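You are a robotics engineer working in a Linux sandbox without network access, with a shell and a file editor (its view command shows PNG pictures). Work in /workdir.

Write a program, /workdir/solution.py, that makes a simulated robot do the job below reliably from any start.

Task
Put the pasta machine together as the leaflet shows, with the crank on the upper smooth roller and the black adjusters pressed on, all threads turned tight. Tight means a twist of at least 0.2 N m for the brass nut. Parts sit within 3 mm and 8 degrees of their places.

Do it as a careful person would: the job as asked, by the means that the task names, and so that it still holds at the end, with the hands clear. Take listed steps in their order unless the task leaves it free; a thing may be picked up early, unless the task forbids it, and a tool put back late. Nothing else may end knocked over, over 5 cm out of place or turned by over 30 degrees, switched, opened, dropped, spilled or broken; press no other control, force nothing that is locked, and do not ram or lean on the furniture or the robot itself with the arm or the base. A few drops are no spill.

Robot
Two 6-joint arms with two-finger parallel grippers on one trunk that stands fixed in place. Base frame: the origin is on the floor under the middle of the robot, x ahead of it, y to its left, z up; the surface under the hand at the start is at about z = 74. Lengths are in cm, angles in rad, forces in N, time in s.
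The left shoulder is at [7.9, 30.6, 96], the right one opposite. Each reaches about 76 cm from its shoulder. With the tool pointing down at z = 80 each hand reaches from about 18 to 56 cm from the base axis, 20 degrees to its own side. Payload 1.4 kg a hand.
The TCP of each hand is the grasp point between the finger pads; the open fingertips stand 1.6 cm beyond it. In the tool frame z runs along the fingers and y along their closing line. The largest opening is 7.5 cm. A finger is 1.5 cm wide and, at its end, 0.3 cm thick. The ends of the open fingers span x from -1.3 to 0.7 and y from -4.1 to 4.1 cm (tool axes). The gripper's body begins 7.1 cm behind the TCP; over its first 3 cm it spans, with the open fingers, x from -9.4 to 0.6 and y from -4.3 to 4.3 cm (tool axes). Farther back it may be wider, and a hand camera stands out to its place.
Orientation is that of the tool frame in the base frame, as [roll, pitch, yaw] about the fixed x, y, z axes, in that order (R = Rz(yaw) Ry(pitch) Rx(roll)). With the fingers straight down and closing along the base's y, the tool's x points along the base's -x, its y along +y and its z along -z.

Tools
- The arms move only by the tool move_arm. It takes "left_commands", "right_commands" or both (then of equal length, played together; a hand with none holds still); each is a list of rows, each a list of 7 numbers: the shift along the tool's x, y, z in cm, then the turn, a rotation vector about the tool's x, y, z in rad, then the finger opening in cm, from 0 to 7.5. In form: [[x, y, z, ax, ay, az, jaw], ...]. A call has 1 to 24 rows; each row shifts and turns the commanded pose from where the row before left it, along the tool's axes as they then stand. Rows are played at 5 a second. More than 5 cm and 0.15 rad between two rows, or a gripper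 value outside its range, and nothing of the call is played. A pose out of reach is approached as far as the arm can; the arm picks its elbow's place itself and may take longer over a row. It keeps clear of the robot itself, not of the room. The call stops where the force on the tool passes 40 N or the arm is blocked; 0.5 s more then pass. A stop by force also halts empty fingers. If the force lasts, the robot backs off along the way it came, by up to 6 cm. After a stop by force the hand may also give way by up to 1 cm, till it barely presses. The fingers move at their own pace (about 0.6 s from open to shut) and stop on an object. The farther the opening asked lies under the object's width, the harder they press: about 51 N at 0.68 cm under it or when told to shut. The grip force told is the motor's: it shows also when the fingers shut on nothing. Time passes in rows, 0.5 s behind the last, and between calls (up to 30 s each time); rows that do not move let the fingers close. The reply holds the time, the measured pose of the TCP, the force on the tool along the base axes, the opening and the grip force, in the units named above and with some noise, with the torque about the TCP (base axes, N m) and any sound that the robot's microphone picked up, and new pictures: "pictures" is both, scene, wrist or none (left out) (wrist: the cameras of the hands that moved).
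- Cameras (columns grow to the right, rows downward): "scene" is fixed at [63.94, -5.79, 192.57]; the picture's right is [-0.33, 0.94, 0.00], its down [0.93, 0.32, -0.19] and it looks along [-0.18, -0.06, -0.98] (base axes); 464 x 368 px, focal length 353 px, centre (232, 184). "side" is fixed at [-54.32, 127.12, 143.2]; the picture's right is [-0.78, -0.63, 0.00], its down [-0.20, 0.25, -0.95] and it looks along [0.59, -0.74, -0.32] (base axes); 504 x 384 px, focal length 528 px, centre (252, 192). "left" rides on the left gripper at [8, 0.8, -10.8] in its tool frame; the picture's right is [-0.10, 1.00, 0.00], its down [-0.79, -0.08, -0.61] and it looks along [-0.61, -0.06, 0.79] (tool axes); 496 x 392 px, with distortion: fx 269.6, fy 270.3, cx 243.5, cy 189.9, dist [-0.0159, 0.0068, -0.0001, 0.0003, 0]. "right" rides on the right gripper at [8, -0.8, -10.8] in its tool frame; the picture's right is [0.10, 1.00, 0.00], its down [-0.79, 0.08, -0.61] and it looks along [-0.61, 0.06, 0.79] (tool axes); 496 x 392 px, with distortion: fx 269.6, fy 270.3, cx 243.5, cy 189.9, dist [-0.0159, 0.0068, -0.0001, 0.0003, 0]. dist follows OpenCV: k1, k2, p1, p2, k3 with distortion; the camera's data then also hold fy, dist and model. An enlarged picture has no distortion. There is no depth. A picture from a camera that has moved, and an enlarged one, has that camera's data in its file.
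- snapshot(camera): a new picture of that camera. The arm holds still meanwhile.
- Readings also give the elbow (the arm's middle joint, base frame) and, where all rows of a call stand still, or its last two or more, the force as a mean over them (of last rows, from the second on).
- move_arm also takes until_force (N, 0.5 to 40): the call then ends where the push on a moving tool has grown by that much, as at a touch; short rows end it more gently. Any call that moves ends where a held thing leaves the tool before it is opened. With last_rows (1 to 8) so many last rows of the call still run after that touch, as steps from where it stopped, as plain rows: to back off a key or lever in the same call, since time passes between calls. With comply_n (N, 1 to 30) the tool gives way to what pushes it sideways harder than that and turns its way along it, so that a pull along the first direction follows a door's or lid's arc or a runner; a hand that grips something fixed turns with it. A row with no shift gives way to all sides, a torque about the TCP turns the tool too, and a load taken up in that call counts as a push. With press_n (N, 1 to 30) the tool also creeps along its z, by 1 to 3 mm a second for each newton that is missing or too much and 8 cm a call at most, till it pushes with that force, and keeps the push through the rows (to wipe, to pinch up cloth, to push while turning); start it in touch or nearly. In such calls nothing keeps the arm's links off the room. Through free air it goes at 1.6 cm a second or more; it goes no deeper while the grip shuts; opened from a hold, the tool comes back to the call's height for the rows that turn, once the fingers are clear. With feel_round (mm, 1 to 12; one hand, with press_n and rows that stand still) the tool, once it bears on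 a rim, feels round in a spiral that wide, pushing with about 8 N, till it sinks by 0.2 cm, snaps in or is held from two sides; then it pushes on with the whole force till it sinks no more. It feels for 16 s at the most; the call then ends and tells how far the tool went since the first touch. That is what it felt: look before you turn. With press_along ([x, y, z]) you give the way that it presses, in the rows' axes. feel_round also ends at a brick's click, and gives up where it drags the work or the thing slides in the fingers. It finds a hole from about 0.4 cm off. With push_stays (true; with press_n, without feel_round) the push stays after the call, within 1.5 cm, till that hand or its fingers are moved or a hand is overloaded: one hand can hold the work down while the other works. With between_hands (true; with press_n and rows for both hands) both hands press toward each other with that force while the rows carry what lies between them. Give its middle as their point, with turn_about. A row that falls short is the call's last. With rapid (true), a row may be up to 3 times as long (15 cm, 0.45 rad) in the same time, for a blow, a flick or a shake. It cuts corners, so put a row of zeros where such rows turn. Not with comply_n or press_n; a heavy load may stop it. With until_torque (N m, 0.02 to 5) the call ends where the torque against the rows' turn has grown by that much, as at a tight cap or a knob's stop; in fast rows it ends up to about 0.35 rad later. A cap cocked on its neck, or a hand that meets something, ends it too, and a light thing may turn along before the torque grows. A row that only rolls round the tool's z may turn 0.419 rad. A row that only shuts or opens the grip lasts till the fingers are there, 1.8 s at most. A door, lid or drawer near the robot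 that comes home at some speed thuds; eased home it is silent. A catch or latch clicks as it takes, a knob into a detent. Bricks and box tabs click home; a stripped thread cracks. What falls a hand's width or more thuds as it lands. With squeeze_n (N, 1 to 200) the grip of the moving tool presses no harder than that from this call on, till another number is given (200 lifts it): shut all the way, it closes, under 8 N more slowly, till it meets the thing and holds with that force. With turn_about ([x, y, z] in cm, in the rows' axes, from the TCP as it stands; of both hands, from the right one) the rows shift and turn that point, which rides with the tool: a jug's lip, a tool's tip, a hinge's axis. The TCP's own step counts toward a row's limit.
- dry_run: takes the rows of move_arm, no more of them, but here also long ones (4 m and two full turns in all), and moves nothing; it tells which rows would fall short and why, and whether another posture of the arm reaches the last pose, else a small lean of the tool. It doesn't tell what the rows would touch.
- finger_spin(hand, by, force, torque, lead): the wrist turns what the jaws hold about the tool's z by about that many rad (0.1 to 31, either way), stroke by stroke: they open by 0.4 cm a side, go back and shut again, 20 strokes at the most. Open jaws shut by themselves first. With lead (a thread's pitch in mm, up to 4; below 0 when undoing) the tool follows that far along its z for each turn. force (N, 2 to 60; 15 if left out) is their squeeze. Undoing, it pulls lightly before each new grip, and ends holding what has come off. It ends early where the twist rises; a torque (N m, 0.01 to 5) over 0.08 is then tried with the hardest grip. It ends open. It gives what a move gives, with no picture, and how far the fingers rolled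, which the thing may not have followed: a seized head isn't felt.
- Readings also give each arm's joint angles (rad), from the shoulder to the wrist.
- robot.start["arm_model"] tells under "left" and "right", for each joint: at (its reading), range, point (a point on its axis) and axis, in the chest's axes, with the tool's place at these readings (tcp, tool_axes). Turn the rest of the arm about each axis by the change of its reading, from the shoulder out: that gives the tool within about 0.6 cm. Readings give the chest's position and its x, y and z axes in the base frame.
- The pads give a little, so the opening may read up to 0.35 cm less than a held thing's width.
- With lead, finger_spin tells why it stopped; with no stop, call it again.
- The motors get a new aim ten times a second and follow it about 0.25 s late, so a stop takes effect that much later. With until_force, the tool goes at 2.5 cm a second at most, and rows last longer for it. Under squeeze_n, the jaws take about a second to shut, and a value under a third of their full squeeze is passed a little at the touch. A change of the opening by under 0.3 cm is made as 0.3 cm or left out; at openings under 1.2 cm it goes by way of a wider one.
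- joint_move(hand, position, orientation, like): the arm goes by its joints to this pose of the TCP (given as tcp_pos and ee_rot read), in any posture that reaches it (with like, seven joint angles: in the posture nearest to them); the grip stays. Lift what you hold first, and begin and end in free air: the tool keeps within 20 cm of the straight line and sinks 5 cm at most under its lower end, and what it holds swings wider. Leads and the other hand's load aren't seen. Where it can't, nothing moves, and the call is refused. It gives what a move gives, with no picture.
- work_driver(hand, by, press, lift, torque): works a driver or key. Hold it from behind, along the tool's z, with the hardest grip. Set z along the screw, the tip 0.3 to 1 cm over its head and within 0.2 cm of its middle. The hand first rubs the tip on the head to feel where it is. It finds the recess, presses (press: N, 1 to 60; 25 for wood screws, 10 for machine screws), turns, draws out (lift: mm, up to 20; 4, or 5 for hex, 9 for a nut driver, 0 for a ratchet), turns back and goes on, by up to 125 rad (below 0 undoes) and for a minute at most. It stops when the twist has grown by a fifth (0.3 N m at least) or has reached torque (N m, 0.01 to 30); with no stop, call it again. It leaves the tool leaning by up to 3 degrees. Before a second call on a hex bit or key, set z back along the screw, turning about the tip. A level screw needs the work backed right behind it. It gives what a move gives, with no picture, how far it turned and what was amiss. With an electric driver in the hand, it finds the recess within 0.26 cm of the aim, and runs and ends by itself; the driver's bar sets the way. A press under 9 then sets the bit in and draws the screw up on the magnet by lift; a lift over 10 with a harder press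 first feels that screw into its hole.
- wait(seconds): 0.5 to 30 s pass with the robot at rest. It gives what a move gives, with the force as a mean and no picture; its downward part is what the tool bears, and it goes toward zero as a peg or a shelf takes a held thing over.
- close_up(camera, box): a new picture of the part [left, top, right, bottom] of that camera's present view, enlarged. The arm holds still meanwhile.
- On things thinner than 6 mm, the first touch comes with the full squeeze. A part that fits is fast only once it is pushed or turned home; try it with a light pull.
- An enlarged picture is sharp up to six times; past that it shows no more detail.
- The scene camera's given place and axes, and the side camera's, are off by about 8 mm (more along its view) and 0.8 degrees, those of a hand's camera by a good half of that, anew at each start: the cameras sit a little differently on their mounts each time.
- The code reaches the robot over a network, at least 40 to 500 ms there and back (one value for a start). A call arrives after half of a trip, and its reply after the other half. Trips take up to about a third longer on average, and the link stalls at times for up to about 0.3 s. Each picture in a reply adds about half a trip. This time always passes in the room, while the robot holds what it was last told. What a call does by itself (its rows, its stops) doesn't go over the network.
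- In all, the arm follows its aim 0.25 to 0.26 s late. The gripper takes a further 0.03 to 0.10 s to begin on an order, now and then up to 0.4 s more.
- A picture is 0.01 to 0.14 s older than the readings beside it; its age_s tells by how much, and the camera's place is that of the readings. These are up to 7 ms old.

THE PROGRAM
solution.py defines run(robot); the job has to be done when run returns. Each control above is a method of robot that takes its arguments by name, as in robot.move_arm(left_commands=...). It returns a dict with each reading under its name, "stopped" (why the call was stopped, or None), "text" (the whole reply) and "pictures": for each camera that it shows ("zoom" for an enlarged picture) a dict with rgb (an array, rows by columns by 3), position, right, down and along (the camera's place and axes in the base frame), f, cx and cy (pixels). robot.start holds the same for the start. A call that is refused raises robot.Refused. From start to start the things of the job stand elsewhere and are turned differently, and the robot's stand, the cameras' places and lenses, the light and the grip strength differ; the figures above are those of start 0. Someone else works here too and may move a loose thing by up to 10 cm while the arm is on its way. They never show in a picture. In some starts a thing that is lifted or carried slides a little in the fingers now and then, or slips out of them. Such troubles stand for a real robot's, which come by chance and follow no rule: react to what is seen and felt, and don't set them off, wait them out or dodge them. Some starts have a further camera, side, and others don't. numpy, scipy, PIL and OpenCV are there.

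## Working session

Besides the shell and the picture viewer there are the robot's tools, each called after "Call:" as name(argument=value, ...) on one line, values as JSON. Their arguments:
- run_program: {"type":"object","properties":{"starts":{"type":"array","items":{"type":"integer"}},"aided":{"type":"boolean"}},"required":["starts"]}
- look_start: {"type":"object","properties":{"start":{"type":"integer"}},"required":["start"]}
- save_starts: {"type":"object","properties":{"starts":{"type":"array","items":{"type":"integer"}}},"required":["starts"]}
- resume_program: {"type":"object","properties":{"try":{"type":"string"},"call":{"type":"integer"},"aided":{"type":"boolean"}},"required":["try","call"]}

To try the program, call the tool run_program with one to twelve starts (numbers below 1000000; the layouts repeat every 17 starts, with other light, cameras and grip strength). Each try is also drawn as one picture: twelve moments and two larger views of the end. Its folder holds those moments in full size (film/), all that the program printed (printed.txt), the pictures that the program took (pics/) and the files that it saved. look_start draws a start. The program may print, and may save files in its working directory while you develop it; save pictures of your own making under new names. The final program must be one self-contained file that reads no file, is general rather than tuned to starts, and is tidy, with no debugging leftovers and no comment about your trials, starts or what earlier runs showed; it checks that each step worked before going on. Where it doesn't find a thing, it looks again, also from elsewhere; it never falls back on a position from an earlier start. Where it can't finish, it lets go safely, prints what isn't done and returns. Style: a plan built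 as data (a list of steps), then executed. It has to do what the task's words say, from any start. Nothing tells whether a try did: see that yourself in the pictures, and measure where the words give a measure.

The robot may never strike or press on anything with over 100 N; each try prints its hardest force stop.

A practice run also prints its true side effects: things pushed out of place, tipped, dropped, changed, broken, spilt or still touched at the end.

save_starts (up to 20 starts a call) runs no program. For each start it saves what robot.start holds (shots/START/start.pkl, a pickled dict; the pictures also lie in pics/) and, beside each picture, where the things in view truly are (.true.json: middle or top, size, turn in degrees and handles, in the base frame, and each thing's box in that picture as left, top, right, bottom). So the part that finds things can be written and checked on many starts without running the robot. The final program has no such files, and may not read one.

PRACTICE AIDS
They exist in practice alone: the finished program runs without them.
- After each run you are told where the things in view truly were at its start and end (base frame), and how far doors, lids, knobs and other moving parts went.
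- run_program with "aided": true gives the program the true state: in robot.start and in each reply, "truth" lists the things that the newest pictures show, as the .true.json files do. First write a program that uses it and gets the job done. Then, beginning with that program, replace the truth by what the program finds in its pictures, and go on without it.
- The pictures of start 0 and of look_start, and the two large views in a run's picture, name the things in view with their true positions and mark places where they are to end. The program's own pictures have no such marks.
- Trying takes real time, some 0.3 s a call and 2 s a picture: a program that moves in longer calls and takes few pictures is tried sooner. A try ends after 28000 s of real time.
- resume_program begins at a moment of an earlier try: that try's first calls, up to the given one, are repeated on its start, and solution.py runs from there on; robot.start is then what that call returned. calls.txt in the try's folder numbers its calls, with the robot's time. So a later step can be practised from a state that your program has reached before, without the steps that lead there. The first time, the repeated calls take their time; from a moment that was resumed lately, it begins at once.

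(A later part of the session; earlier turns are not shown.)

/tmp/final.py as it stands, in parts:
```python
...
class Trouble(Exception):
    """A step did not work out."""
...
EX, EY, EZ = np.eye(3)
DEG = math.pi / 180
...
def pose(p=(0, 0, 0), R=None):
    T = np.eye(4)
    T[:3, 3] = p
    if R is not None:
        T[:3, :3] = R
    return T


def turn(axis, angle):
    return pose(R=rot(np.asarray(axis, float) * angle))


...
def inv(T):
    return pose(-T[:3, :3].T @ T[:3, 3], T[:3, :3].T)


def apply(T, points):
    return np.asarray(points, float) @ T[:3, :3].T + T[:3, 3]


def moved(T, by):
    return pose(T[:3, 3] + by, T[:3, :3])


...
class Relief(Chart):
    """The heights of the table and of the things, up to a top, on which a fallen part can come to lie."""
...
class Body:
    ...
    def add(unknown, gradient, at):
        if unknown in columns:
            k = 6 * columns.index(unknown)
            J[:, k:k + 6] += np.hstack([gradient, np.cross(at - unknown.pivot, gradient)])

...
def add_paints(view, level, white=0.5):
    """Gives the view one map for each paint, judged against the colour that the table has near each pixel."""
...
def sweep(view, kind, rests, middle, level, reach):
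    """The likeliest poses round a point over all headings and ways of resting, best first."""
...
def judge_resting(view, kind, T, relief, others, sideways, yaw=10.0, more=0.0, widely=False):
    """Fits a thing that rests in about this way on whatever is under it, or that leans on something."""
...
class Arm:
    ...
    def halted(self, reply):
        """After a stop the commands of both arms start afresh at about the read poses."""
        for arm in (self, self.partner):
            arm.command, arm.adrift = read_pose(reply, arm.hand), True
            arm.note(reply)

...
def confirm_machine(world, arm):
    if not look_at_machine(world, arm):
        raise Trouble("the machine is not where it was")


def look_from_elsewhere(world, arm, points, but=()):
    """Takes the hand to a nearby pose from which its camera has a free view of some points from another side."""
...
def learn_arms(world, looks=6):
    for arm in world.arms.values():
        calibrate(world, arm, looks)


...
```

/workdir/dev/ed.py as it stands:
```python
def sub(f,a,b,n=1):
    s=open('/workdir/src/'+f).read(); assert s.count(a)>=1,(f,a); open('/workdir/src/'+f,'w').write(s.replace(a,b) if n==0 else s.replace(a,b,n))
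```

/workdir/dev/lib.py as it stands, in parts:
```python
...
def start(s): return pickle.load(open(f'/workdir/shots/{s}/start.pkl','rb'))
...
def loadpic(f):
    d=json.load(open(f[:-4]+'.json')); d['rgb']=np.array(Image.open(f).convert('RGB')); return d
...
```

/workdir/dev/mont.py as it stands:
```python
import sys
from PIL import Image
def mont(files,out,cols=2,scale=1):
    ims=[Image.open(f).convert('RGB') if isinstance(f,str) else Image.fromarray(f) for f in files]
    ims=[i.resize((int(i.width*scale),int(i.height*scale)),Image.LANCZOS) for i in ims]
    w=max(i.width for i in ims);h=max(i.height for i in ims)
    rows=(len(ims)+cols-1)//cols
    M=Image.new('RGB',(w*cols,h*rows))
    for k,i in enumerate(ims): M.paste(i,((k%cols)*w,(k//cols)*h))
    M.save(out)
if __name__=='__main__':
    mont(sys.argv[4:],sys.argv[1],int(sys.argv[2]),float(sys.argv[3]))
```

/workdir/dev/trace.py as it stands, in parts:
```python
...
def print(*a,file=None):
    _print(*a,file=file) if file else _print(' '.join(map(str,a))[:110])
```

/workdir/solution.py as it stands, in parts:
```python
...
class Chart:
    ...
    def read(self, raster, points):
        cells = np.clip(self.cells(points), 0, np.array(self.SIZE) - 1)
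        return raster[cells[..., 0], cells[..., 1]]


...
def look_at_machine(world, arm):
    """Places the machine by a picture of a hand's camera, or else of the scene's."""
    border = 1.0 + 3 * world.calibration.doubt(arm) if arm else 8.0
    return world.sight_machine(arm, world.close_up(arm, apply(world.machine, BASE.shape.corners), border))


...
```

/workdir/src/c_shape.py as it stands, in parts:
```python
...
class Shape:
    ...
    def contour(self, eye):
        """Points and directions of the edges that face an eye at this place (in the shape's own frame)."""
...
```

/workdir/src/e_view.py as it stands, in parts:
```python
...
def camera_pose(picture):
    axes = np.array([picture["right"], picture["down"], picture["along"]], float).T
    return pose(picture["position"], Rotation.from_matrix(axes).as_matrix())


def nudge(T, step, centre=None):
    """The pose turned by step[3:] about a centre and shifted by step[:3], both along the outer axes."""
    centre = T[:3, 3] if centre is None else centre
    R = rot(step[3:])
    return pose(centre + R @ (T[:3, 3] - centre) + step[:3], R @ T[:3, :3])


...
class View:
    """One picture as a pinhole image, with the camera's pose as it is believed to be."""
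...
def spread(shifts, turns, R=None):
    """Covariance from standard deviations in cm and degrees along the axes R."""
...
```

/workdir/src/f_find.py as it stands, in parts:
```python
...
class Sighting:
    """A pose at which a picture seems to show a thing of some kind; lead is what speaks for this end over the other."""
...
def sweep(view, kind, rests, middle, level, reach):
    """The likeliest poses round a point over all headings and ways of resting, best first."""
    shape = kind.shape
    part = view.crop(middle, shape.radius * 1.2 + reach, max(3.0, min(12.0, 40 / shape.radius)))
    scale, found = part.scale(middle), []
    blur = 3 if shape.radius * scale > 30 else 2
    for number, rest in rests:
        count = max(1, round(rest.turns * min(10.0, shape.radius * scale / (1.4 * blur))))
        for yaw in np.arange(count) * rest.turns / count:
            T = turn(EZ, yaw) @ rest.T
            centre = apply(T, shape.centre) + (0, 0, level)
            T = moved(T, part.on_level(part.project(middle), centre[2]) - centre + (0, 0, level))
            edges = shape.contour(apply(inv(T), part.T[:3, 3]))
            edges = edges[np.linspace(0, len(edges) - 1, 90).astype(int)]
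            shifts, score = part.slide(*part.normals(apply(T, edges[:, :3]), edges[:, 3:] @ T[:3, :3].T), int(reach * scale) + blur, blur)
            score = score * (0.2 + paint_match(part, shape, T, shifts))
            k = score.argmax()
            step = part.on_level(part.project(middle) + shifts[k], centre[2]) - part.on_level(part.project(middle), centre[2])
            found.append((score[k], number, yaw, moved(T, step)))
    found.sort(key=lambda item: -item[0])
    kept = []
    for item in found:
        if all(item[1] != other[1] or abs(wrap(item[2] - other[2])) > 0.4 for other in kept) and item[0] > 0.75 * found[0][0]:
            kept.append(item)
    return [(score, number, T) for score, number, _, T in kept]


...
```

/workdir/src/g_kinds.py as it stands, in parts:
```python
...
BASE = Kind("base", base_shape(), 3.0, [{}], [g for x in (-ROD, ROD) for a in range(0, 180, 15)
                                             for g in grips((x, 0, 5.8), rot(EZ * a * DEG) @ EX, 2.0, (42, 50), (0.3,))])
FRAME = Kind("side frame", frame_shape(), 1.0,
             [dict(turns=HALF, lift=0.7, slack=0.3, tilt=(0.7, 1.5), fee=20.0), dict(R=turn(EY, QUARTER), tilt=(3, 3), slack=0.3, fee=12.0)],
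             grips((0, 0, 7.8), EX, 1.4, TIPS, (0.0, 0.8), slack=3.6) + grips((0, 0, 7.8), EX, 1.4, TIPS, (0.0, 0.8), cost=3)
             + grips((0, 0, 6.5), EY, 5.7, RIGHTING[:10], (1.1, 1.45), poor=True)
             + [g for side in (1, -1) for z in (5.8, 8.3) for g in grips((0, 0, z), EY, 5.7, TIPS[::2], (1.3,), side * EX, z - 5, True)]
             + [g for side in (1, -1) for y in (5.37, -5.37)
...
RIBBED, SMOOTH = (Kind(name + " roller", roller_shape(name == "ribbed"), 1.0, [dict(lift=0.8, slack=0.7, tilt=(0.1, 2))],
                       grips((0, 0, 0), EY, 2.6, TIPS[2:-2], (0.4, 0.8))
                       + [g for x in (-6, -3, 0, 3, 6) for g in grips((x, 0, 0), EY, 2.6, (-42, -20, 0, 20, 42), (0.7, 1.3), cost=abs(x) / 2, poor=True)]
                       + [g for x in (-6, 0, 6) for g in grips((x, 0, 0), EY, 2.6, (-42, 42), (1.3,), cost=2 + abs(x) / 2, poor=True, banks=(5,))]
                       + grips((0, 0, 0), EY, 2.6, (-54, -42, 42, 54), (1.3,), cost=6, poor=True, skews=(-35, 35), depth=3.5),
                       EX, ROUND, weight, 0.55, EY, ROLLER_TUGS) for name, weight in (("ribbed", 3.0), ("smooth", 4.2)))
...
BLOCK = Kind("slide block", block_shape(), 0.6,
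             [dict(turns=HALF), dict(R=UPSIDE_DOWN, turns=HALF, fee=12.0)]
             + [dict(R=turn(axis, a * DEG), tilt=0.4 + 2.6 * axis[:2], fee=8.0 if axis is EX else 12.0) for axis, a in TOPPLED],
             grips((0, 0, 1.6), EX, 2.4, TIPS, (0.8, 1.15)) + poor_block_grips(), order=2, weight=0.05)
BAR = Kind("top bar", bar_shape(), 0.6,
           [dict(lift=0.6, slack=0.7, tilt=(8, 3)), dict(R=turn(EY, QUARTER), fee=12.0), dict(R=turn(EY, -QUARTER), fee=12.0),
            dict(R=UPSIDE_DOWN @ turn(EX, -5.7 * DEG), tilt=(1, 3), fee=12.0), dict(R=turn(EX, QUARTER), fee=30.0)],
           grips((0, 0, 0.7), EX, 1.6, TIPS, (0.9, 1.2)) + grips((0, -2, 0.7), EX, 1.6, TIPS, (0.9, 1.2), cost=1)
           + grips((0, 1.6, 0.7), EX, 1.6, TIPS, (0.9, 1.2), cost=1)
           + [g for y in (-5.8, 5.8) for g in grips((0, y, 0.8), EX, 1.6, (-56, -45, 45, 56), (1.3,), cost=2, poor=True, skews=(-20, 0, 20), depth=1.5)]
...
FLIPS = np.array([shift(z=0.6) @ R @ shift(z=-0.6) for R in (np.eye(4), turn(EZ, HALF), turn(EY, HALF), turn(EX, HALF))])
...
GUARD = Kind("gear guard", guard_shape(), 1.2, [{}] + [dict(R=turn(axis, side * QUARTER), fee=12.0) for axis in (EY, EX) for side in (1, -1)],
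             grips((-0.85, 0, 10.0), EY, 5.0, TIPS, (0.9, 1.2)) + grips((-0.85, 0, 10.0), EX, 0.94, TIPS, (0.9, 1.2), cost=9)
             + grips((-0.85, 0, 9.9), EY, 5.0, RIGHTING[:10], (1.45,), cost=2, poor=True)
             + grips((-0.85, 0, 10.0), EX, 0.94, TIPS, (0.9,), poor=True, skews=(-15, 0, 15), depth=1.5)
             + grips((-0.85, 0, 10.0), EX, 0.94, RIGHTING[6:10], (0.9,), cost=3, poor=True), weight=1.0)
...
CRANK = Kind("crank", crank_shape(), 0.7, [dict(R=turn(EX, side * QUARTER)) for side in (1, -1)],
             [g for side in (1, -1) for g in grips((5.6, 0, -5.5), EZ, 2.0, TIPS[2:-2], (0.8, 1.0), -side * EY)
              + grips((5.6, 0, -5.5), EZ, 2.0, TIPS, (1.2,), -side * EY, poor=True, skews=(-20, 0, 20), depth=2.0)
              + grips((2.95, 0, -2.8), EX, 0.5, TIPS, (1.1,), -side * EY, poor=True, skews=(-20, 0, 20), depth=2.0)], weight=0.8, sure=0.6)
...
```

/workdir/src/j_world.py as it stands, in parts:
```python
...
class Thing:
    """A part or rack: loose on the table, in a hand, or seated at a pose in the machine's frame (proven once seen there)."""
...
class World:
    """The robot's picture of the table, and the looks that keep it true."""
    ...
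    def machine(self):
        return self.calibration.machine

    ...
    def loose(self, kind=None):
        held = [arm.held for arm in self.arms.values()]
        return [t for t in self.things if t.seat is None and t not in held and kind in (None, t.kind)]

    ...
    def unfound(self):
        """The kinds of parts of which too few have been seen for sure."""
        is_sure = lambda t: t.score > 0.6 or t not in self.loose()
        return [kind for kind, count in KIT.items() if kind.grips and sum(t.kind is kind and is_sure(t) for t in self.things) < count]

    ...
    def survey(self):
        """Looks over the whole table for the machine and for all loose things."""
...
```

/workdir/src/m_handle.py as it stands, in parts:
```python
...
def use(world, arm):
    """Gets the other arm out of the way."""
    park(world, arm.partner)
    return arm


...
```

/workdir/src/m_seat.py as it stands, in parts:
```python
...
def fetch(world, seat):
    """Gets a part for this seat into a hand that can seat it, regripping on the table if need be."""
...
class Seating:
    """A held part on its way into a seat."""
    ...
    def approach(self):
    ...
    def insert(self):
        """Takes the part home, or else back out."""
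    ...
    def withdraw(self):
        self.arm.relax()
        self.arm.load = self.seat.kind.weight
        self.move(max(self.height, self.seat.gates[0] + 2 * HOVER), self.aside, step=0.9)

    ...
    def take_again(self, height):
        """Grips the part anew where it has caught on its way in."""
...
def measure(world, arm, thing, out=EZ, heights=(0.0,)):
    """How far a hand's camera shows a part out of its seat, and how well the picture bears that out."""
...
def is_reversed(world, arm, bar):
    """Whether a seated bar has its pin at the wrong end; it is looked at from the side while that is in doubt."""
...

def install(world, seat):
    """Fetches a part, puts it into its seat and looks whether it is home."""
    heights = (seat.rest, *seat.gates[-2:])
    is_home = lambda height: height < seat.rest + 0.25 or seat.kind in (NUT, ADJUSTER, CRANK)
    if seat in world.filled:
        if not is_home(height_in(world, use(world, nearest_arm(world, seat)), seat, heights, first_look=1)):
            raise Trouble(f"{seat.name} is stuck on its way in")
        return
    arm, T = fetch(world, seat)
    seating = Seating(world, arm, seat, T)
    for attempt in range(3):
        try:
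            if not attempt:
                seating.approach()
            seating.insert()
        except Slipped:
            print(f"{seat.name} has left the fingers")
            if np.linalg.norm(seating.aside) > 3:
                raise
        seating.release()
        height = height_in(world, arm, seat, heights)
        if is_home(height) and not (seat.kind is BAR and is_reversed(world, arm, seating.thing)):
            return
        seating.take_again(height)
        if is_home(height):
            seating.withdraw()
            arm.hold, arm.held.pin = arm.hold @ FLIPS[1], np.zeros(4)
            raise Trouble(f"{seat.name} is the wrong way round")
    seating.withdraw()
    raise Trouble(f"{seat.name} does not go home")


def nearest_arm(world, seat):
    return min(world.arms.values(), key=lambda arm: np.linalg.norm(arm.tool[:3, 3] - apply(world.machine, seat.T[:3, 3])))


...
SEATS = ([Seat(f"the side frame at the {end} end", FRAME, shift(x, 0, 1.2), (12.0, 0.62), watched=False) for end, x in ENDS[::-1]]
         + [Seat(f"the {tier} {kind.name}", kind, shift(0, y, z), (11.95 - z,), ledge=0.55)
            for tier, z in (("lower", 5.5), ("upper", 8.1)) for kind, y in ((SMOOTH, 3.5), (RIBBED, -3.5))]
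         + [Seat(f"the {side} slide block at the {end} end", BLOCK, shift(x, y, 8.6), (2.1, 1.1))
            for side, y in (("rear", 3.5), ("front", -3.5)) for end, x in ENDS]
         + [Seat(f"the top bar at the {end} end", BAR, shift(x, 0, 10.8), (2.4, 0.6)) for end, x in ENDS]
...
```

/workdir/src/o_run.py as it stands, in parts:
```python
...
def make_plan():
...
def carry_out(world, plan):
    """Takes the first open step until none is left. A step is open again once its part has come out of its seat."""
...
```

View /tmp/m.png

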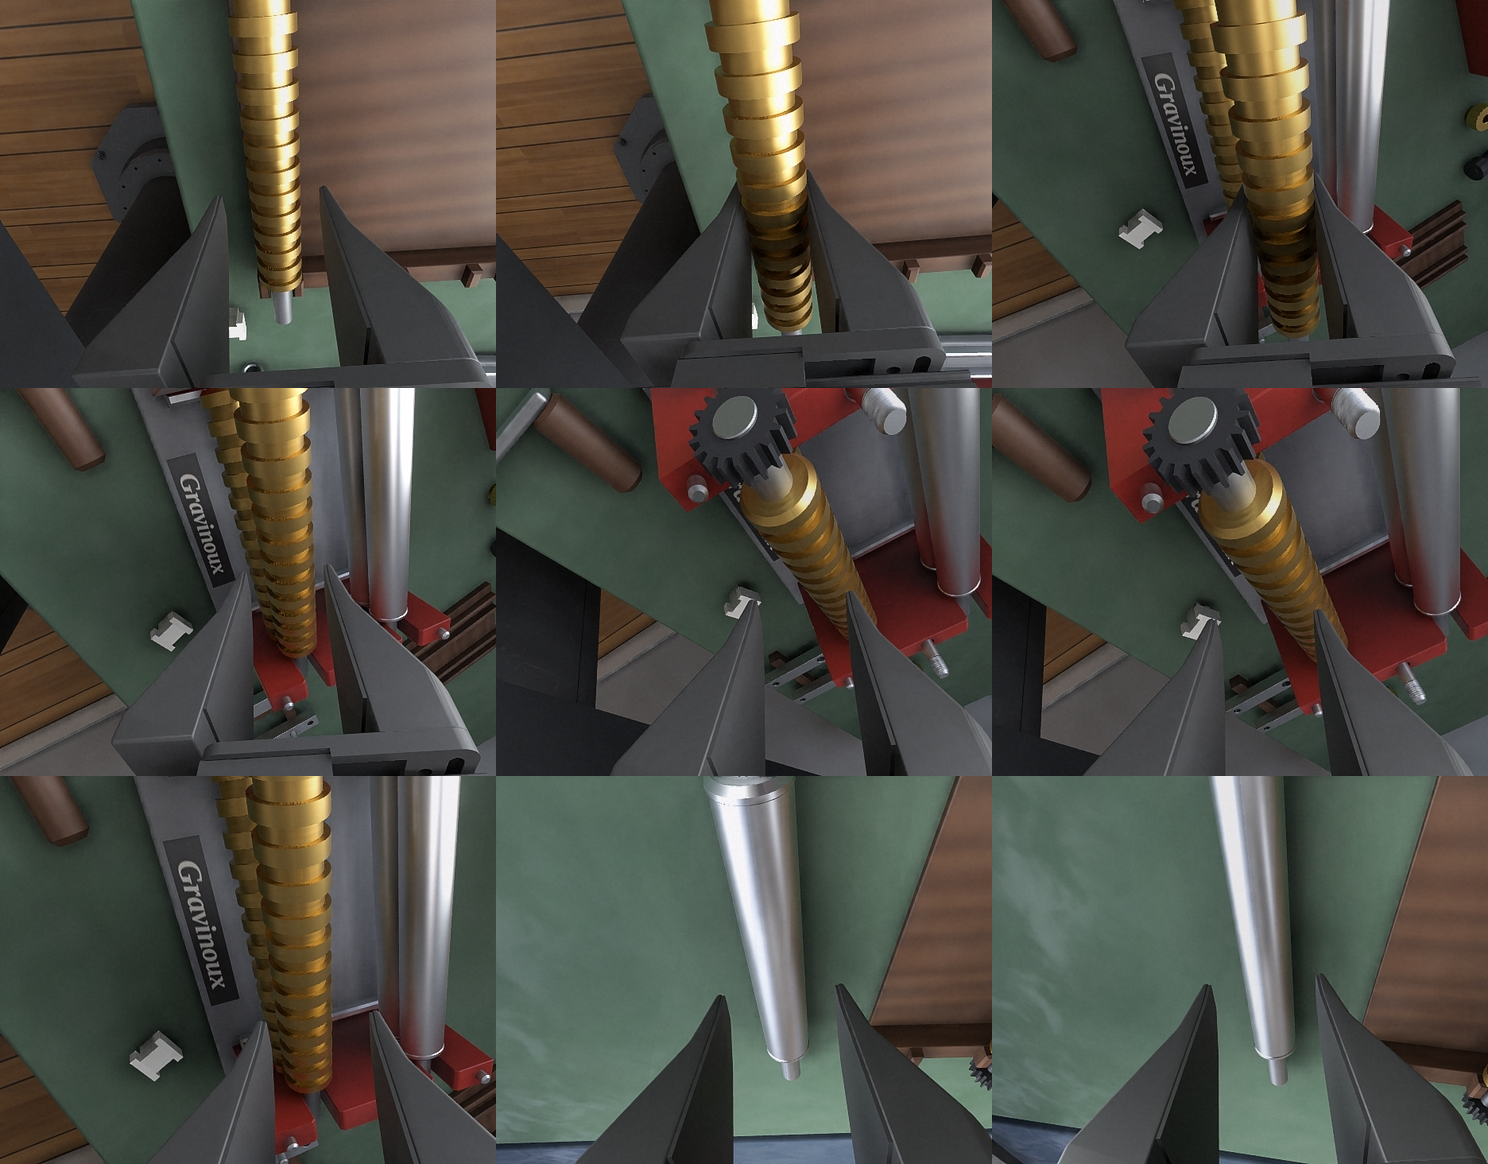

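```bash
cd /workdir/dev; cat lib.py | head -40; sed -n 1,44p ../src/e_view.py; cat > t_idx.py <<'E'
import json, traceback, sys
from PIL import Image
from lib import *
for n in (207,238):
    d=json.load(open(f'/workdir/runs/077_start161/pics/{n}_zoom.json')); d['rgb']=np.array(Image.open(f'/workdir/runs/077_start161/pics/{n}_zoom.png').convert('RGB'))
    view=add_paints(View(d,camera_pose(d)),74.0,white=0.1)
    kind=SMOOTH
    for hd in (100,280):
        T=moved(turn(EZ,hd*DEG)@kind.rests[-1].T,(54.6,39.8,74)); c=apply(T,kind.shape.centre)
        relief=Relief(74.0,[(BASE.shape,pose((41.7,4,74)))])
        for rest in enumerate(kind.rests+kind.leans):
            try:
                for _,_,P in sweep(view,kind,[rest],c,74.0,2.5)[:3]:
                    s=judge_resting(view,kind,P,relief,[],1.0,6.0,spread(0.2,0.4),True)
                print(n,hd,rest[0],'ok')
            except Exception: print(n,hd,rest[0],traceback.format_exc()[-700:])
E
timeout 500 python3 t_idx.py
```

```text
import glob,pickle,json,sys,os
for _f in sorted(glob.glob(os.environ.get('SRC','/workdir/src')+'/*.py')):
    exec(compile(open(_f).read(),_f,'exec'),globals())
np.set_printoptions(precision=3,suppress=True,linewidth=170)
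from mont import mont
from PIL import Image
def start(s): return pickle.load(open(f'/workdir/shots/{s}/start.pkl','rb'))
def truth(s):
    T={}
    for f in glob.glob(f'/workdir/shots/{s%17}/pics/*.true.json'):
        for t in json.load(open(f))['things']: T[(t['name'],tuple(t['centre']))]=t
    return [T[k] for k in sorted(T)]
def loadpic(f):
    d=json.load(open(f[:-4]+'.json')); d['rgb']=np.array(Image.open(f).convert('RGB')); return d
def overlay(v,bodies,scale=2,crop=None,gain=1.0):
    im=cv2.resize(np.clip(v.rgb*float(gain),0,255).astype(np.uint8),None,fx=scale,fy=scale,interpolation=cv2.INTER_CUBIC)
    bl=Solids((b.shape,b.T) for b in bodies)
    for b in bodies:
        if not b.matched: continue
        e=v.visible(b.shape,b.T,bl,most=3000)
        for p in (v.project(apply(b.T,e[:,:3]))+.5)*scale-.5:
            cv2.circle(im,(int(p[0]*8),int(p[1]*8)),8,(0,255,255),-1,cv2.LINE_AA,3)
    return im
def rectify(v,T,xr,yr,ppc=40,gain=1.0,grid=1):
    """plane z=0 of T; x to the right, y up"""
    xs=np.arange(xr[0],xr[1],1/ppc); ys=np.arange(yr[1],yr[0],-1/ppc)
    P=np.stack([*np.meshgrid(xs,ys),np.zeros((len(ys),len(xs)))],-1)
    im=cv2.remap(np.clip(v.rgb*float(gain),0,255).astype(np.uint8),v.project(apply(T,P)).astype(np.float32),None,cv2.INTER_CUBIC)
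    o=im.copy()
    for x in np.arange(math.ceil(xr[0]),xr[1],grid):
        u=int(round((x-xr[0])*ppc)); cv2.line(o,(u,0),(u,im.shape[0]),(0,255,255),1); cv2.putText(im,'%g'%x,(u+2,12),0,.4,(255,255,0))
    for y in np.arange(math.ceil(yr[0]),yr[1],grid):
        u=int(round((yr[1]-y)*ppc)); cv2.line(o,(0,u),(im.shape[1],u),(0,255,255),1); cv2.putText(im,'%g'%y,(2,u-2),0,.4,(255,255,0))
    return cv2.addWeighted(im,.75,o,.25,0)
def save(im,f='/tmp/a.png'): Image.fromarray(im).save(f)
import inspect
from scipy.spatial import cKDTree
pz=lambda x,y,z,a: pose((x,y,z),rot(EZ*a*DEG))
def coarse(v,bodies,reach=130,blur=5,rolls=(-4,-2,0,2,4),depths=(-1.5,0,1.5),top=5,sd=(1,3)):
    T0=v.T; c=[]; bl=Solids((b.shape,b.T) for b in bodies)
# ---------------------------------------------------------------- pictures and edge matching

def camera_pose(picture):
    axes = np.array([picture["right"], picture["down"], picture["along"]], float).T
    return pose(picture["position"], Rotation.from_matrix(axes).as_matrix())


def nudge(T, step, centre=None):
    """The pose turned by step[3:] about a centre and shifted by step[:3], both along the outer axes."""
    centre = T[:3, 3] if centre is None else centre
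    R = rot(step[3:])
    return pose(centre + R @ (T[:3, 3] - centre) + step[:3], R @ T[:3, :3])


def offset_of(T, reference, centre=None):
    """The step that nudges the reference into T."""
    centre = reference[:3, 3] if centre is None else centre
    return np.concatenate([apply(T @ inv(reference), centre) - centre, rotvec(T[:3, :3] @ reference[:3, :3].T)])


class View:
    """One picture as a pinhole image, with the camera's pose as it is believed to be."""

    BINS = 12

    def __init__(self, picture, T=None):
        self.rgb = np.ascontiguousarray(picture["rgb"][:, :, :3])
        self.f = np.array([picture["f"], picture.get("fy", picture["f"])], float)
        self.c = np.array([picture["cx"], picture["cy"]], float) - 0.5
        if np.any(picture.get("dist", 0)):
            K = np.array([[self.f[0], 0, self.c[0]], [0, self.f[1], self.c[1]], [0, 0, 1]])
            self.rgb = cv2.undistort(self.rgb, K, np.array(picture["dist"], float))
        self.size = np.array(self.rgb.shape[1::-1])
        self.stated = camera_pose(picture)
        self.T = self.stated if T is None else T
        self.maps, self.paints, self.changed = {}, None, np.False_

    @property
    def tones(self):
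        if "tones" not in self.maps:
            r, g, b = cv2.split(np.log(cv2.GaussianBlur(self.rgb.astype(np.float32), (0, 0), 0.8) + 14))
            self.maps["tones"] = cv2.merge([(r + g + b) / 3, 1.3 * (r - g), 0.7 * ((r + g) / 2 - b)])
        return self.maps["tones"]

207 100 0 ok
207 100 1 ok
207 100 2 ok
207 100 3 ok
207 100 4 ok
207 100 5 ok
207 100 6 ok
207 280 0 ok
207 280 1 ok
207 280 2 ok
207 280 3 ok
207 280 4 ok
207 280 5 ok
207 280 6 ok
238 100 0 ok
238 100 1 ok
238 100 2 ok
238 100 3 ok
238 100 4 ok
238 100 5 ok
238 100 6 ok
238 280 0 ok
238 280 1 ok
238 280 2 ok
238 280 3 ok
238 280 4 ok
238 280 5 ok
238 280 6 ok
```

```bash
cd /workdir; grep -nE "linspace\(0, len|\[0\]|\[0, |, 0\]" src/e_view.py src/c_shape.py | cut -c1-190; grep -n "def scatter" -A32 src/e_view.py; grep -n "def visible" -A16 src/e_view.py; grep -n "def slide" -A26 src/e_view.py
```

```text
src/e_view.py:31:            K = np.array([[self.f[0], 0, self.c[0]], [0, self.f[1], self.c[1]], [0, 0, 1]])
src/e_view.py:53:        cut = lambda image: cv2.resize(image[low[1]:high[1], low[0]:high[0]], tuple(part.size), interpolation=cv2.INTER_AREA)
src/e_view.py:81:        return self.f[0] / max(1.0, (point - self.T[:3, 3]) @ self.T[:3, 2])
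src/e_view.py:122:        lengthwise = np.linalg.norm(side[2] - side[0], axis=2)[:, 1:-1] / 3
src/e_view.py:153:        return np.round(np.arctan2(normals[:, 1], normals[:, 0]) * self.BINS / math.pi).astype(int) % self.BINS
src/e_view.py:294:            kept.append(order[0])
src/e_view.py:295:            order = order[np.linalg.norm(pixels[order, ::4] - pixels[order[0], ::4], axis=2).max(1) > 2.5 * blur]
src/e_view.py:325:            view.T = nudge(stated, np.concatenate([[0, 0, 0], unit(middle - eye) * angle]))
src/e_view.py:328:        seeds = [T for _, T in sorted(ranked, key=lambda item: -item[0])[:2]] + seeds * int(doubt < 16)
src/e_view.py:349:    if best[0] < 0.82:
src/e_view.py:352:        best = max(others + [(best[0] + 0.015, *best[1:])], key=lambda item: item[0])
src/c_shape.py:41:        normals = [F @ (d[1], -d[0], 0) for d in unit(after - points)]
src/c_shape.py:51:        self.prism(2, [(x[0], y[0]), (x[1], y[0]), (x[1], y[1]), (x[0], y[1])], *z, **which)
src/c_shape.py:56:        rim = np.array([(x[0], y[0]), (x[1], y[0]), (x[1], y[1]), (x[0], y[1])])
src/c_shape.py:59:            self.line((*rim[k], z[0] + bevel), (*rim[k - 3], z[0] + bevel), side, side - EZ)
src/c_shape.py:60:            self.line((*sole[k], z[0]), (*sole[k - 3], z[0]), side - EZ, -EZ)
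src/c_shape.py:61:        return self.box(x, y, (z[0] + bevel, z[1]), caps=(False, False)).block(sole[:2, 0], sole[1:3, 1], z)
src/c_shape.py:68:        radial = np.outer(np.cos(a), F[:, 0]) + np.outer(np.sin(a), F[:, 1])
src/c_shape.py:69:        faces = [unit(n[0] * radial + n[1] * F[:, 2]) for n in (n1, n2)]
src/c_shape.py:94:        self.frames = np.array([s[0] for s in self.solid_list])
src/c_shape.py:164:        root = b * b - a * ((o[:, :2] ** 2).sum(1) - half[:, 0] ** 2)
src/c_shape.py:183:                q = np.stack([np.hypot(q[:, 0], q[:, 1]), q[:, 2]], 1) - self.halves[k, 1:]
300:def scatter(view, shape, T, cov, centre, others):
301-    """Poses of a shape, round T, from which a fit is worth starting."""
302-    edges = view.visible(shape, T, Solids([(shape, T)]), 100, -80)
303-    if len(edges) < 10:
304-        return []
305-    nearer = [(s, P) for s, P in others if np.linalg.norm(apply(P, s.centre) - view.T[:3, 3]) < np.linalg.norm(centre - view.T[:3, 3]) - s.radius / 3]
306-    return [nudge(T, step, centre) for step in breed(view, apply(T, edges[:, :3]), edges[:, 3:] @ T[:3, :3].T, cov, centre, view.mask(nearer), 6)]
307-
308-
309-def camera_starts(view, cov, marks, hiding):
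310-    """Poses of the camera, round its present one, from which a fit of known bodies is worth starting."""
311-    stated, eye, blockers = view.T, view.T[:3, 3], Solids((b.shape, b.T) for b in marks + hiding)
312-    sets = [(b, view.visible(b.shape, b.T, blockers, 130)) for b in marks if b.matched]
313-    points = np.vstack([apply(b.T, e[:, :3]) for b, e in sets])
314-    directions = np.vstack([e[:, 3:] @ b.T[:3, :3].T for b, e in sets])
315-    if len(points) < 20:
316-        return []
317-    points, directions = points[::1 + len(points) // 220], directions[::1 + len(points) // 220]
318-    middle, unseen = points.mean(0), view.mask((b.shape, b.T) for b in hiding if b.carrier)
319-    across = stated[:3, :2].T @ np.hstack([-np.eye(3), skew(middle - eye)]) * view.scale(middle)
320-    doubt, seeds = math.sqrt(np.linalg.eigvalsh(across @ cov @ across.T).max()), [stated]
321-    if doubt > 9:
322-        roll, ranked = math.sqrt(stated[:3, 2] @ cov[3:, 3:] @ stated[:3, 2]), []
323-        gain = cov @ across.T @ np.linalg.inv(across @ cov @ across.T)
324-        for angle in np.linspace(-2.5, 2.5, 1 + 2 * round(roll / DEG)) * roll * (roll > 0.5 * DEG):
325-            view.T = nudge(stated, np.concatenate([[0, 0, 0], unit(middle - eye) * angle]))
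326-            shifts, score = view.slide(*view.normals(points, directions), int(min(3.5 * doubt + 4, 180)), 6)
327-            ranked.append((score.max(), nudge(view.T, gain @ shifts[score.argmax()])))
328-        seeds = [T for _, T in sorted(ranked, key=lambda item: -item[0])[:2]] + seeds * int(doubt < 16)
329-        cov = cov - (1 - (8 / doubt) ** 2) * gain @ across @ cov
330-    starts = []
331-    for view.T in seeds:
332-        steps = breed(view, points, directions, cov, view.T[:3, 3], unseen, 6 // len(seeds) + 1)
95:    def visible(self, shape, T, blockers, most=700, border=3):
96-        """Edge points of a shape (own frame) that this picture should show."""
97-        edges = shape.contour(apply(inv(T), self.T[:3, 3]))
98-        points = apply(T, edges[:, :3])
99-        pixels = self.project(points)
100-        run = np.linalg.norm(self.project(points + 0.1 * edges[:, 3:] @ T[:3, :3].T) - pixels, axis=1) * 10
101-        keep = self.inside(pixels, border) & ((points - self.T[:3, 3]) @ self.T[:3, 2] > 2)
102-        share = np.minimum(1, run * shape.spacing / 3.0) * keep
103-        share *= min(1.0, 1.6 * most / max(share.sum(), 1))
104-        keep = np.diff(np.floor(np.cumsum(share)), prepend=0) > 0
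105-        edges, points = edges[keep], points[keep]
106-        return edges[~blockers.hidden(self.T[:3, 3], points)]
107-
108-    def normals(self, points, directions):
109-        pixels = self.project(points)
110-        along = unit(self.project(points + 0.02 * directions) - pixels)
111-        return pixels, along[:, ::-1] * (-1, 1)
155:    def slide(self, pixels, normals, reach, blur):
156-        """Mean edge response of a point set for every shift within reach: the shifts and their scores."""
157-        steps = np.arange(-(reach // blur), reach // blur + 1) * blur
158-        x, y = (np.clip(np.round(pixels[:, k]).astype(int)[:, None] + steps, 0, self.size[k] - 1) for k in (0, 1))
159-        score = self.response(blur)[self.bins(normals)[:, None, None], y[:, :, None], x[:, None, :]].mean(0)
160-        return np.stack(np.meshgrid(steps, steps), -1).reshape(-1, 2), score.ravel()
161-
162-
163-class Unknown:
164-    """A pose to be estimated: its prior mean and information about a centre, and the present estimate."""
165-
166-    def __init__(self, T, cov, centre=None):
167-        self.prior, self.T = T, T
168-        self.centre = T[:3, 3].copy() if centre is None else np.array(centre, float)
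169-        self.cov = np.array(cov, float)
170-        self.info = np.linalg.inv(self.cov)
171-
172-    @property
173-    def offset(self):
174-        return offset_of(self.T, self.prior, self.centre)
175-
176-    @property
177-    def strain(self):
178-        return self.offset @ self.info @ self.offset
179-
180-    @property
181-    def pivot(self):
```

```bash
cd /workdir/dev; cat > t_idx.py <<'E'
import json, traceback, sys
from lib import *
rng=np.random.default_rng(0)
kind=SMOOTH
relief=Relief(74.0,[(BASE.shape,pose((41.7,4,74)))])
bad=0
for n in (207,238):
    d=loadpic(f'/workdir/runs/077_start161/pics/{n}_zoom.png')
    view=add_paints(View(d,camera_pose(d)),74.0,white=0.1)
    for trial in range(10):
        c=np.array([54.6,39.8,75.3])+rng.normal(0,(1,1.5,0.2))
        for rest in enumerate(kind.rests+kind.leans):
            try:
                for _,_,P in sweep(view,kind,[rest],c,74.0,2.5)[:2]:
                    s=judge_resting(view,kind,P,relief,[],1.0,6.0,spread(0.2,0.4),True)
            except Exception:
                bad+=1
                if bad<3: print(n,rest[0],traceback.format_exc()[-900:])
print('bad',bad)
E
timeout 550 python3 t_idx.py
```

```text
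bad 0
```

```bash
cd /workdir; sed -n 262,298p src/e_view.py; grep -n "def rest_of" -A8 src/g_kinds.py; grep -n "def twin_nearest" -A6 src/g_kinds.py; grep -n "def levelled" -A10 src/g_kinds.py
```

```text
        for (view, camera), mount in zip(views, mounts):
            if camera is not None:
                view.T = camera.T @ mount
    cov = np.linalg.inv(H)
    for k, unknown in enumerate(columns):
        unknown.cov = cov[6 * k:6 * k + 6, 6 * k:6 * k + 6]
    for body in bodies:
        agree = []
        for view, camera, b, edges in pairs:
            if b is body:
                width = 1.0 + 0.025 * view.scale(apply(b.T, b.shape.centre))
                residual, clear, _ = edge_rows(view, camera, b, edges, math.ceil(1.5 * width), [])
                agree.append(np.minimum(1, 2 * clear) * np.exp(-0.5 * (residual / width) ** 2))
        body.seen = sum(map(len, agree))
        body.support = float(np.concatenate(agree).mean()) if agree else 0.0
    return columns, cov


def breed(view, points, directions, cov, centre, unseen, count):
    """Unlike nudges of edge points, drawn from a prior and bred by how well they agree with the picture; the best first."""
    bins = view.bins(view.normals(points, directions)[1])
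    unseen = np.pad(unseen[1:-1, 1:-1], 1, constant_values=True)
    random, root = np.random.default_rng(0), np.linalg.cholesky(cov)
    draws = np.vstack([np.zeros(6), 1.2 * random.standard_normal((2500, 6))])
    for blur, stir in ((6, 0.3), (4, 0.15), (3, 0.08), (2, 0)):
        steps = draws @ root.T
        turned = (points - centre) @ Rotation.from_rotvec(steps[:, 3:]).as_matrix().transpose(0, 2, 1)
        pixels = view.project(turned + (centre + steps[:, :3])[:, None])
        x, y = np.moveaxis(np.clip(np.round(pixels), 0, view.size - 1).astype(int), 2, 0)
        score = np.where(unseen[y, x], 0.35, view.response(blur)[bins, y, x]).mean(1) - 0.003 * (draws ** 2).sum(1)
        order, kept = np.argsort(-score)[:300], []
        while len(order) and len(kept) < (24 if stir else count):
            kept.append(order[0])
            order = order[np.linalg.norm(pixels[order, ::4] - pixels[order[0], ::4], axis=2).max(1) > 2.5 * blur]
        draws = np.repeat(draws[kept], 50, 0) + stir * random.standard_normal((50 * len(kept), 6)) * random.random((50 * len(kept), 1)) * 1.5
    return steps[kept]

65:    def rest_of(self, T):
66-        return max(self.rests + self.leans, key=lambda rest: (rest.T @ self.twins)[:, 2, :3].dot(T[2, :3]).max())
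67-
68-    def levelled(self, T):
69-        """The pose of a small part without the slight tilt that a fit leaves."""
70-        ups = (self.rest_of(T).T @ self.twins)[:, 2, :3] @ T[:3, :3].T
71-        tilt, centre = np.cross(ups[ups[:, 2].argmax()], EZ), pose(apply(T, self.shape.centre))
72-        return centre @ pose(R=rot(tilt)) @ inv(centre) @ T if self.shape.radius < 2.5 and np.linalg.norm(tilt) < 2.5 * DEG else T
73-
74:    def twin_nearest(self, T, reference):
75-        """Of the poses in which the thing looks the same, the one most like the reference."""
76-        poses = T @ self.twins
77-        return poses[np.einsum("nij,ij->n", poses[:, :3, :3], reference[:3, :3]).argmax()]
78-
79-
80-HALF, QUARTER, ROUND = math.pi, math.pi / 2, 72
68:    def levelled(self, T):
69-        """The pose of a small part without the slight tilt that a fit leaves."""
70-        ups = (self.rest_of(T).T @ self.twins)[:, 2, :3] @ T[:3, :3].T
71-        tilt, centre = np.cross(ups[ups[:, 2].argmax()], EZ), pose(apply(T, self.shape.centre))
72-        return centre @ pose(R=rot(tilt)) @ inv(centre) @ T if self.shape.radius < 2.5 and np.linalg.norm(tilt) < 2.5 * DEG else T
73-
74-    def twin_nearest(self, T, reference):
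75-        """Of the poses in which the thing looks the same, the one most like the reference."""
76-        poses = T @ self.twins
77-        return poses[np.einsum("nij,ij->n", poses[:, :3, :3], reference[:3, :3]).argmax()]
78-
```

```bash
cd /workdir/dev; cat > t_idx.py <<'E'
from lib import *
rng=np.random.default_rng(0)
for kind in (SMOOTH,RIBBED,BAR,CRANK,FRAME,GUARD):
    s=kind.shape
    eyes=s.centre+rng.uniform(-1,1,(4000,3))*(np.ptp(s.corners,axis=0)/2+0.5)
    e=[p for p in eyes if len(s.contour(p))==0]
    print(kind.name,len(e),np.min(e,0) if e else '',np.max(e,0) if e else '', [round(apply(r.T,s.centre)[2],1) for r in kind.rests+kind.leans])
d=loadpic('/workdir/runs/077_start161/pics/207_zoom.png')
view=add_paints(View(d,camera_pose(d)),74.0,white=0.1)
import traceback
bad=0
for k in range(40):
    view.T=nudge(camera_pose(d),rng.normal(0,(.5,.5,.8,.03,.03,.03)))
    try: sweep(view,SMOOTH,list(enumerate(SMOOTH.rests+SMOOTH.leans))[3:],np.array([54.6,39.8,75.3]),74.0,2.5)
    except Exception: bad+=1; tb=traceback.format_exc()
print(bad, tb[-500:] if bad else '')
E
timeout 500 python3 t_idx.py; grep -n "def sweep" -A26 ../src/f_find.py | head -5; grep -n "def hidden" -A22 ../src/c_shape.py; grep -n "def mask" -A14 ../src/e_view.py
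```

```text
smooth roller 432 [-5.758 -0.861 -0.801] [7.519 0.862 0.839] [np.float64(2.1), np.float64(10.1), np.float64(8.7), np.float64(6.8), np.float64(6.2), np.float64(8.2), np.float64(9.7)]
ribbed roller 473 [-5.865 -0.869 -0.848] [7.522 0.854 0.866] [np.float64(2.1), np.float64(10.1), np.float64(8.7), np.float64(6.8), np.float64(6.2), np.float64(8.2), np.float64(9.7)]
top bar 19 [-0.357  3.108 -0.024] [0.357 3.927 1.223] [np.float64(1.7), np.float64(0.8), np.float64(0.8), np.float64(0.8), np.float64(6.6), np.float64(6.5), np.float64(5.7), np.float64(4.6), np.float64(4.6), np.float64(5.7), np.float64(6.5)]
crank 0   [np.float64(1.0), np.float64(1.0)]
side frame 0   [np.float64(5.8), np.float64(0.7)]
gear guard 1 [-0.576 -1.494  9.024] [-0.576 -1.494  9.024] [np.float64(5.4), np.float64(1.6), np.float64(1.6), np.float64(5.8), np.float64(5.8)]
0 
140:def sweep(view, kind, rests, middle, level, reach):
141-    """The likeliest poses round a point over all headings and ways of resting, best first."""
142-    shape = kind.shape
143-    part = view.crop(middle, shape.radius * 1.2 + reach, max(3.0, min(12.0, 40 / shape.radius)))
144-    scale, found = part.scale(middle), []
148:    def hidden(self, eye, points, slack=0.12):
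149-        """Which of the points lie behind a solid as seen from the eye."""
150-        rays = points - eye
151-        length = np.linalg.norm(rays, axis=1)
152-        rays = rays / length[:, None]
153-        offset = self.frames[:, :3, 3] - eye
154-        depth = offset @ rays.T
155-        near = (offset ** 2).sum(1)[:, None] - depth ** 2 < self.size[:, None] ** 2
156-        solid, ray = np.nonzero(near & (depth - self.size[:, None] < length))
157-        R = self.frames[solid, :3, :3]
158-        o, d = np.einsum("nij,ni->nj", R, -offset[solid]), np.einsum("nij,ni->nj", R, rays[ray])
159-        half = np.maximum(self.halves[solid] - 0.03, 0.01)
160-        d[np.abs(d) < 1e-9] = 1e-9
161-        t1, t2 = (-half - o) / d, (half - o) / d
162-        enter, leave = np.minimum(t1, t2).max(1), np.maximum(t1, t2).min(1)
163-        a, b = (d[:, :2] ** 2).sum(1), (o[:, :2] * d[:, :2]).sum(1)
164-        root = b * b - a * ((o[:, :2] ** 2).sum(1) - half[:, 0] ** 2)
165-        is_round, spread = self.round[solid], np.sqrt(np.maximum(root, 0))
166-        enter = np.where(is_round, np.maximum(enter, (-b - spread) / a), enter)
167-        leave = np.where(is_round, np.minimum(leave, (-b + spread) / a), leave)
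168-        out = np.zeros(len(points), bool)
169-        out[ray[(enter < leave) & (leave > 0) & (enter < length[ray] - slack)]] = True
170-        return out
87:    def mask(self, placed):
88-        out = np.zeros(self.size[::-1], np.uint8)
89-        for shape, T in placed:
90-            for hull in shape.hulls:
91-                pixels = np.clip(self.project(apply(T, hull)), -2000, 2000)
92-                cv2.fillConvexPoly(out, cv2.convexHull(np.round(pixels * 8).astype(np.int32)), 1, cv2.LINE_8, 3)
93-        return out > 0
94-
95-    def visible(self, shape, T, blockers, most=700, border=3):
96-        """Edge points of a shape (own frame) that this picture should show."""
97-        edges = shape.contour(apply(inv(T), self.T[:3, 3]))
98-        points = apply(T, edges[:, :3])
99-        pixels = self.project(points)
100-        run = np.linalg.norm(self.project(points + 0.1 * edges[:, 3:] @ T[:3, :3].T) - pixels, axis=1) * 10
101-        keep = self.inside(pixels, border) & ((points - self.T[:3, 3]) @ self.T[:3, 2] > 2)
```

```bash
cd /workdir/dev && python3 - <<'E'
from ed import sub
sub('f_find.py','''            edges = shape.contour(apply(inv(T), part.T[:3, 3]))
''','''            edges = shape.contour(apply(inv(T), part.T[:3, 3]))
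            if not len(edges):
                continue
''')
sub('m_seat.py','''def install(world, seat):
''','''def has_dropped_in(world, seat):
    """Whether a fallen part that is not seen elsewhere lies in this seat; it counts as seated if looks from two sides show it there."""
    kind, T = seat.kind, world.machine @ seat.T
    thing = Thing(Sighting(kind, T, None, 1.0))
    strays = [t for t in world.loose(kind) if t.score <= 0.6 or np.linalg.norm((t.centre - thing.centre)[:2]) < 3]
    if kind not in world.fallen & {FRAME, SMOOTH, RIBBED, BLOCK, GUARD} or not (strays or kind in world.unfound()):
        return False
    arm, thing.seat = use(world, nearest_arm(world, seat)), seat.T
    for _ in range(2):
        look_from_elsewhere(world, arm, apply(T, kind.shape.outline), strays)
        confirm_machine(world, arm)
        height, support = measure(world, arm, thing)
        if support < 0.66 or abs(height) > 0.25:
            return False
    world.things = [t for t in world.things if t not in strays] + [thing]
    world.filled[seat], thing.proven = thing, True
    return True


def install(world, seat):
''')
sub('m_seat.py','''    arm, T = fetch(world, seat)
    seating = Seating(world, arm, seat, T)
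    for attempt in range(3):
        try:
            if not attempt:
                seating.approach()
            seating.insert()
''','''    if not any(arm.held for arm in world.arms.values()) and has_dropped_in(world, seat):
        return
    arm, T = fetch(world, seat)
    seating, height = Seating(world, arm, seat, T), None
    for _ in range(3):
        try:
            if height is None:
                seating.approach()
            else:
                seating.take_again(height)
            seating.insert()
''')
sub('m_seat.py','''        if is_home(height) and not (seat.kind is BAR and is_reversed(world, arm, seating.thing)):
            return
        seating.take_again(height)
        if is_home(height):
            seating.withdraw()
            arm.hold, arm.held.pin = arm.hold @ FLIPS[1], np.zeros(4)
            raise Trouble(f"{seat.name} is the wrong way round")
    seating.withdraw()
    raise Trouble(f"{seat.name} does not go home")
''','''        if is_home(height):
            break
    if is_home(height) and not (seat.kind is BAR and is_reversed(world, arm, seating.thing)):
        return
    seating.take_again(height)
    seating.withdraw()
    if is_home(height):
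        arm.hold, arm.held.pin = arm.hold @ FLIPS[1], np.zeros(4)
        raise Trouble(f"{seat.name} is the wrong way round")
    raise Trouble(f"{seat.name} does not go home")
''')
E
sed -n '/^def has_dropped_in/,/^def nearest_arm/p' ../src/m_seat.py
cat > /tmp/x2.py <<'E'
def main(robot):
    robot.start=dict(pickle.load(open('/workdir/shots/161/start.pkl','rb')))
    world=World(robot); world.arms['left'].halted(robot.wait(seconds=0.5))
    for arm in world.arms.values(): arm.jaw=float(min(7.5,arm.width))
    world.survey()
    world.things=[]
    for seat in SEATS[:5]:
        t=Thing(Sighting(seat.kind,world.machine@seat.T,None,1.0)); t.seat=seat.T; t.proven=True; world.things.append(t); world.filled[seat]=t
    world.fallen.add(RIBBED); world.unsought.add(RIBBED)
    world.orderly=None; world.survey(); learn_arms(world)
    plan=make_plan(); world.achieved={s.goal for s in plan[:9]}
    carry_out(world,plan[:10])
    print('seat filled', SEATS[5] in world.filled)
    keep=list(world.things); world.things=[t for t in keep if t.kind not in (BLOCK,GUARD)]; world.fallen|={BLOCK,GUARD}
    for seat in SEATS[6:10]+SEATS[14:15]:
        print('empty seat', seat.name, has_dropped_in(world,seat))
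    world.things=keep; world.fallen-={BLOCK,GUARD}
    carry_out(world,plan[:11])
E
cd /workdir; python3 dev/build.py dev/trace.py /tmp/x2.py; ls shots | tr '\n' ' '
```

```text
def has_dropped_in(world, seat):
    """Whether a fallen part that is not seen elsewhere lies in this seat; it counts as seated if looks from two sides show it there."""
    kind, T = seat.kind, world.machine @ seat.T
    thing = Thing(Sighting(kind, T, None, 1.0))
    strays = [t for t in world.loose(kind) if t.score <= 0.6 or np.linalg.norm((t.centre - thing.centre)[:2]) < 3]
    if kind not in world.fallen & {FRAME, SMOOTH, RIBBED, BLOCK, GUARD} or not (strays or kind in world.unfound()):
        return False
    arm, thing.seat = use(world, nearest_arm(world, seat)), seat.T
    for _ in range(2):
        look_from_elsewhere(world, arm, apply(T, kind.shape.outline), strays)
        confirm_machine(world, arm)
        height, support = measure(world, arm, thing)
        if support < 0.66 or abs(height) > 0.25:
            return False
    world.things = [t for t in world.things if t not in strays] + [thing]
    world.filled[seat], thing.proven = thing, True
    return True


def install(world, seat):
    """Fetches a part, puts it into its seat and looks whether it is home."""
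    heights = (seat.rest, *seat.gates[-2:])
    is_home = lambda height: height < seat.rest + 0.25 or seat.kind in (NUT, ADJUSTER, CRANK)
    if seat in world.filled:
        if not is_home(height_in(world, use(world, nearest_arm(world, seat)), seat, heights, first_look=1)):
            raise Trouble(f"{seat.name} is stuck on its way in")
        return
    if not any(arm.held for arm in world.arms.values()) and has_dropped_in(world, seat):
        return
    arm, T = fetch(world, seat)
    seating, height = Seating(world, arm, seat, T), None
    for _ in range(3):
        try:
            if height is None:
                seating.approach()
            else:
                seating.take_again(height)
            seating.insert()
        except Slipped:
            print(f"{seat.name} has left the fingers")
            if np.linalg.norm(seating.aside) > 3:
                raise
        seating.release()
        height = height_in(world, arm, seat, heights)
        if is_home(height):
            break
    if is_home(height) and not (seat.kind is BAR and is_reversed(world, arm, seating.thing)):
        return
    seating.take_again(height)
    seating.withdraw()
    if is_home(height):
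        arm.hold, arm.held.pin = arm.hold @ FLIPS[1], np.zeros(4)
        raise Trouble(f"{seat.name} is the wrong way round")
    raise Trouble(f"{seat.name} does not go home")


def nearest_arm(world, seat):
0 1 10 1001 11 12 13 14 15 151 16 17 18 2 3 34 35 4 5 52 54 57 6 7 8 9 
```

Call:
save_starts(starts=[161])

```text
shots/161: start.pkl, pics/000_scene.true.json, pics/000_right.true.json, pics/000_left.true.json, pics/000_side.true.json
```

```bash
cd /workdir/dev && python3 - <<'E'
from ed import sub
sub('m_seat.py','''        confirm_machine(world, arm)
        height, support = measure(world, arm, thing)
        if support < 0.66 or abs(height) > 0.25:
''','''        height, support = measure(world, arm, thing) if look_at_machine(world, arm) else (0.0, 0.0)
        if support < 0.66 or abs(height) > 0.25:
''')
E
cat >> /tmp/x2.py <<'E'
    real=height_in; first=[True]
    def lying(*a,**k):
        h=real(*a,**k)
        if first: first.pop(); return 3.0
        return h
    globals()['height_in']=lying
    carry_out(world,plan[:12])
E
cd /workdir; python3 dev/build.py dev/trace.py /tmp/x2.py; python3 -c "compile(open('/workdir/solution.py').read(),'s','exec');print('ok')"
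```

```text
ok
```

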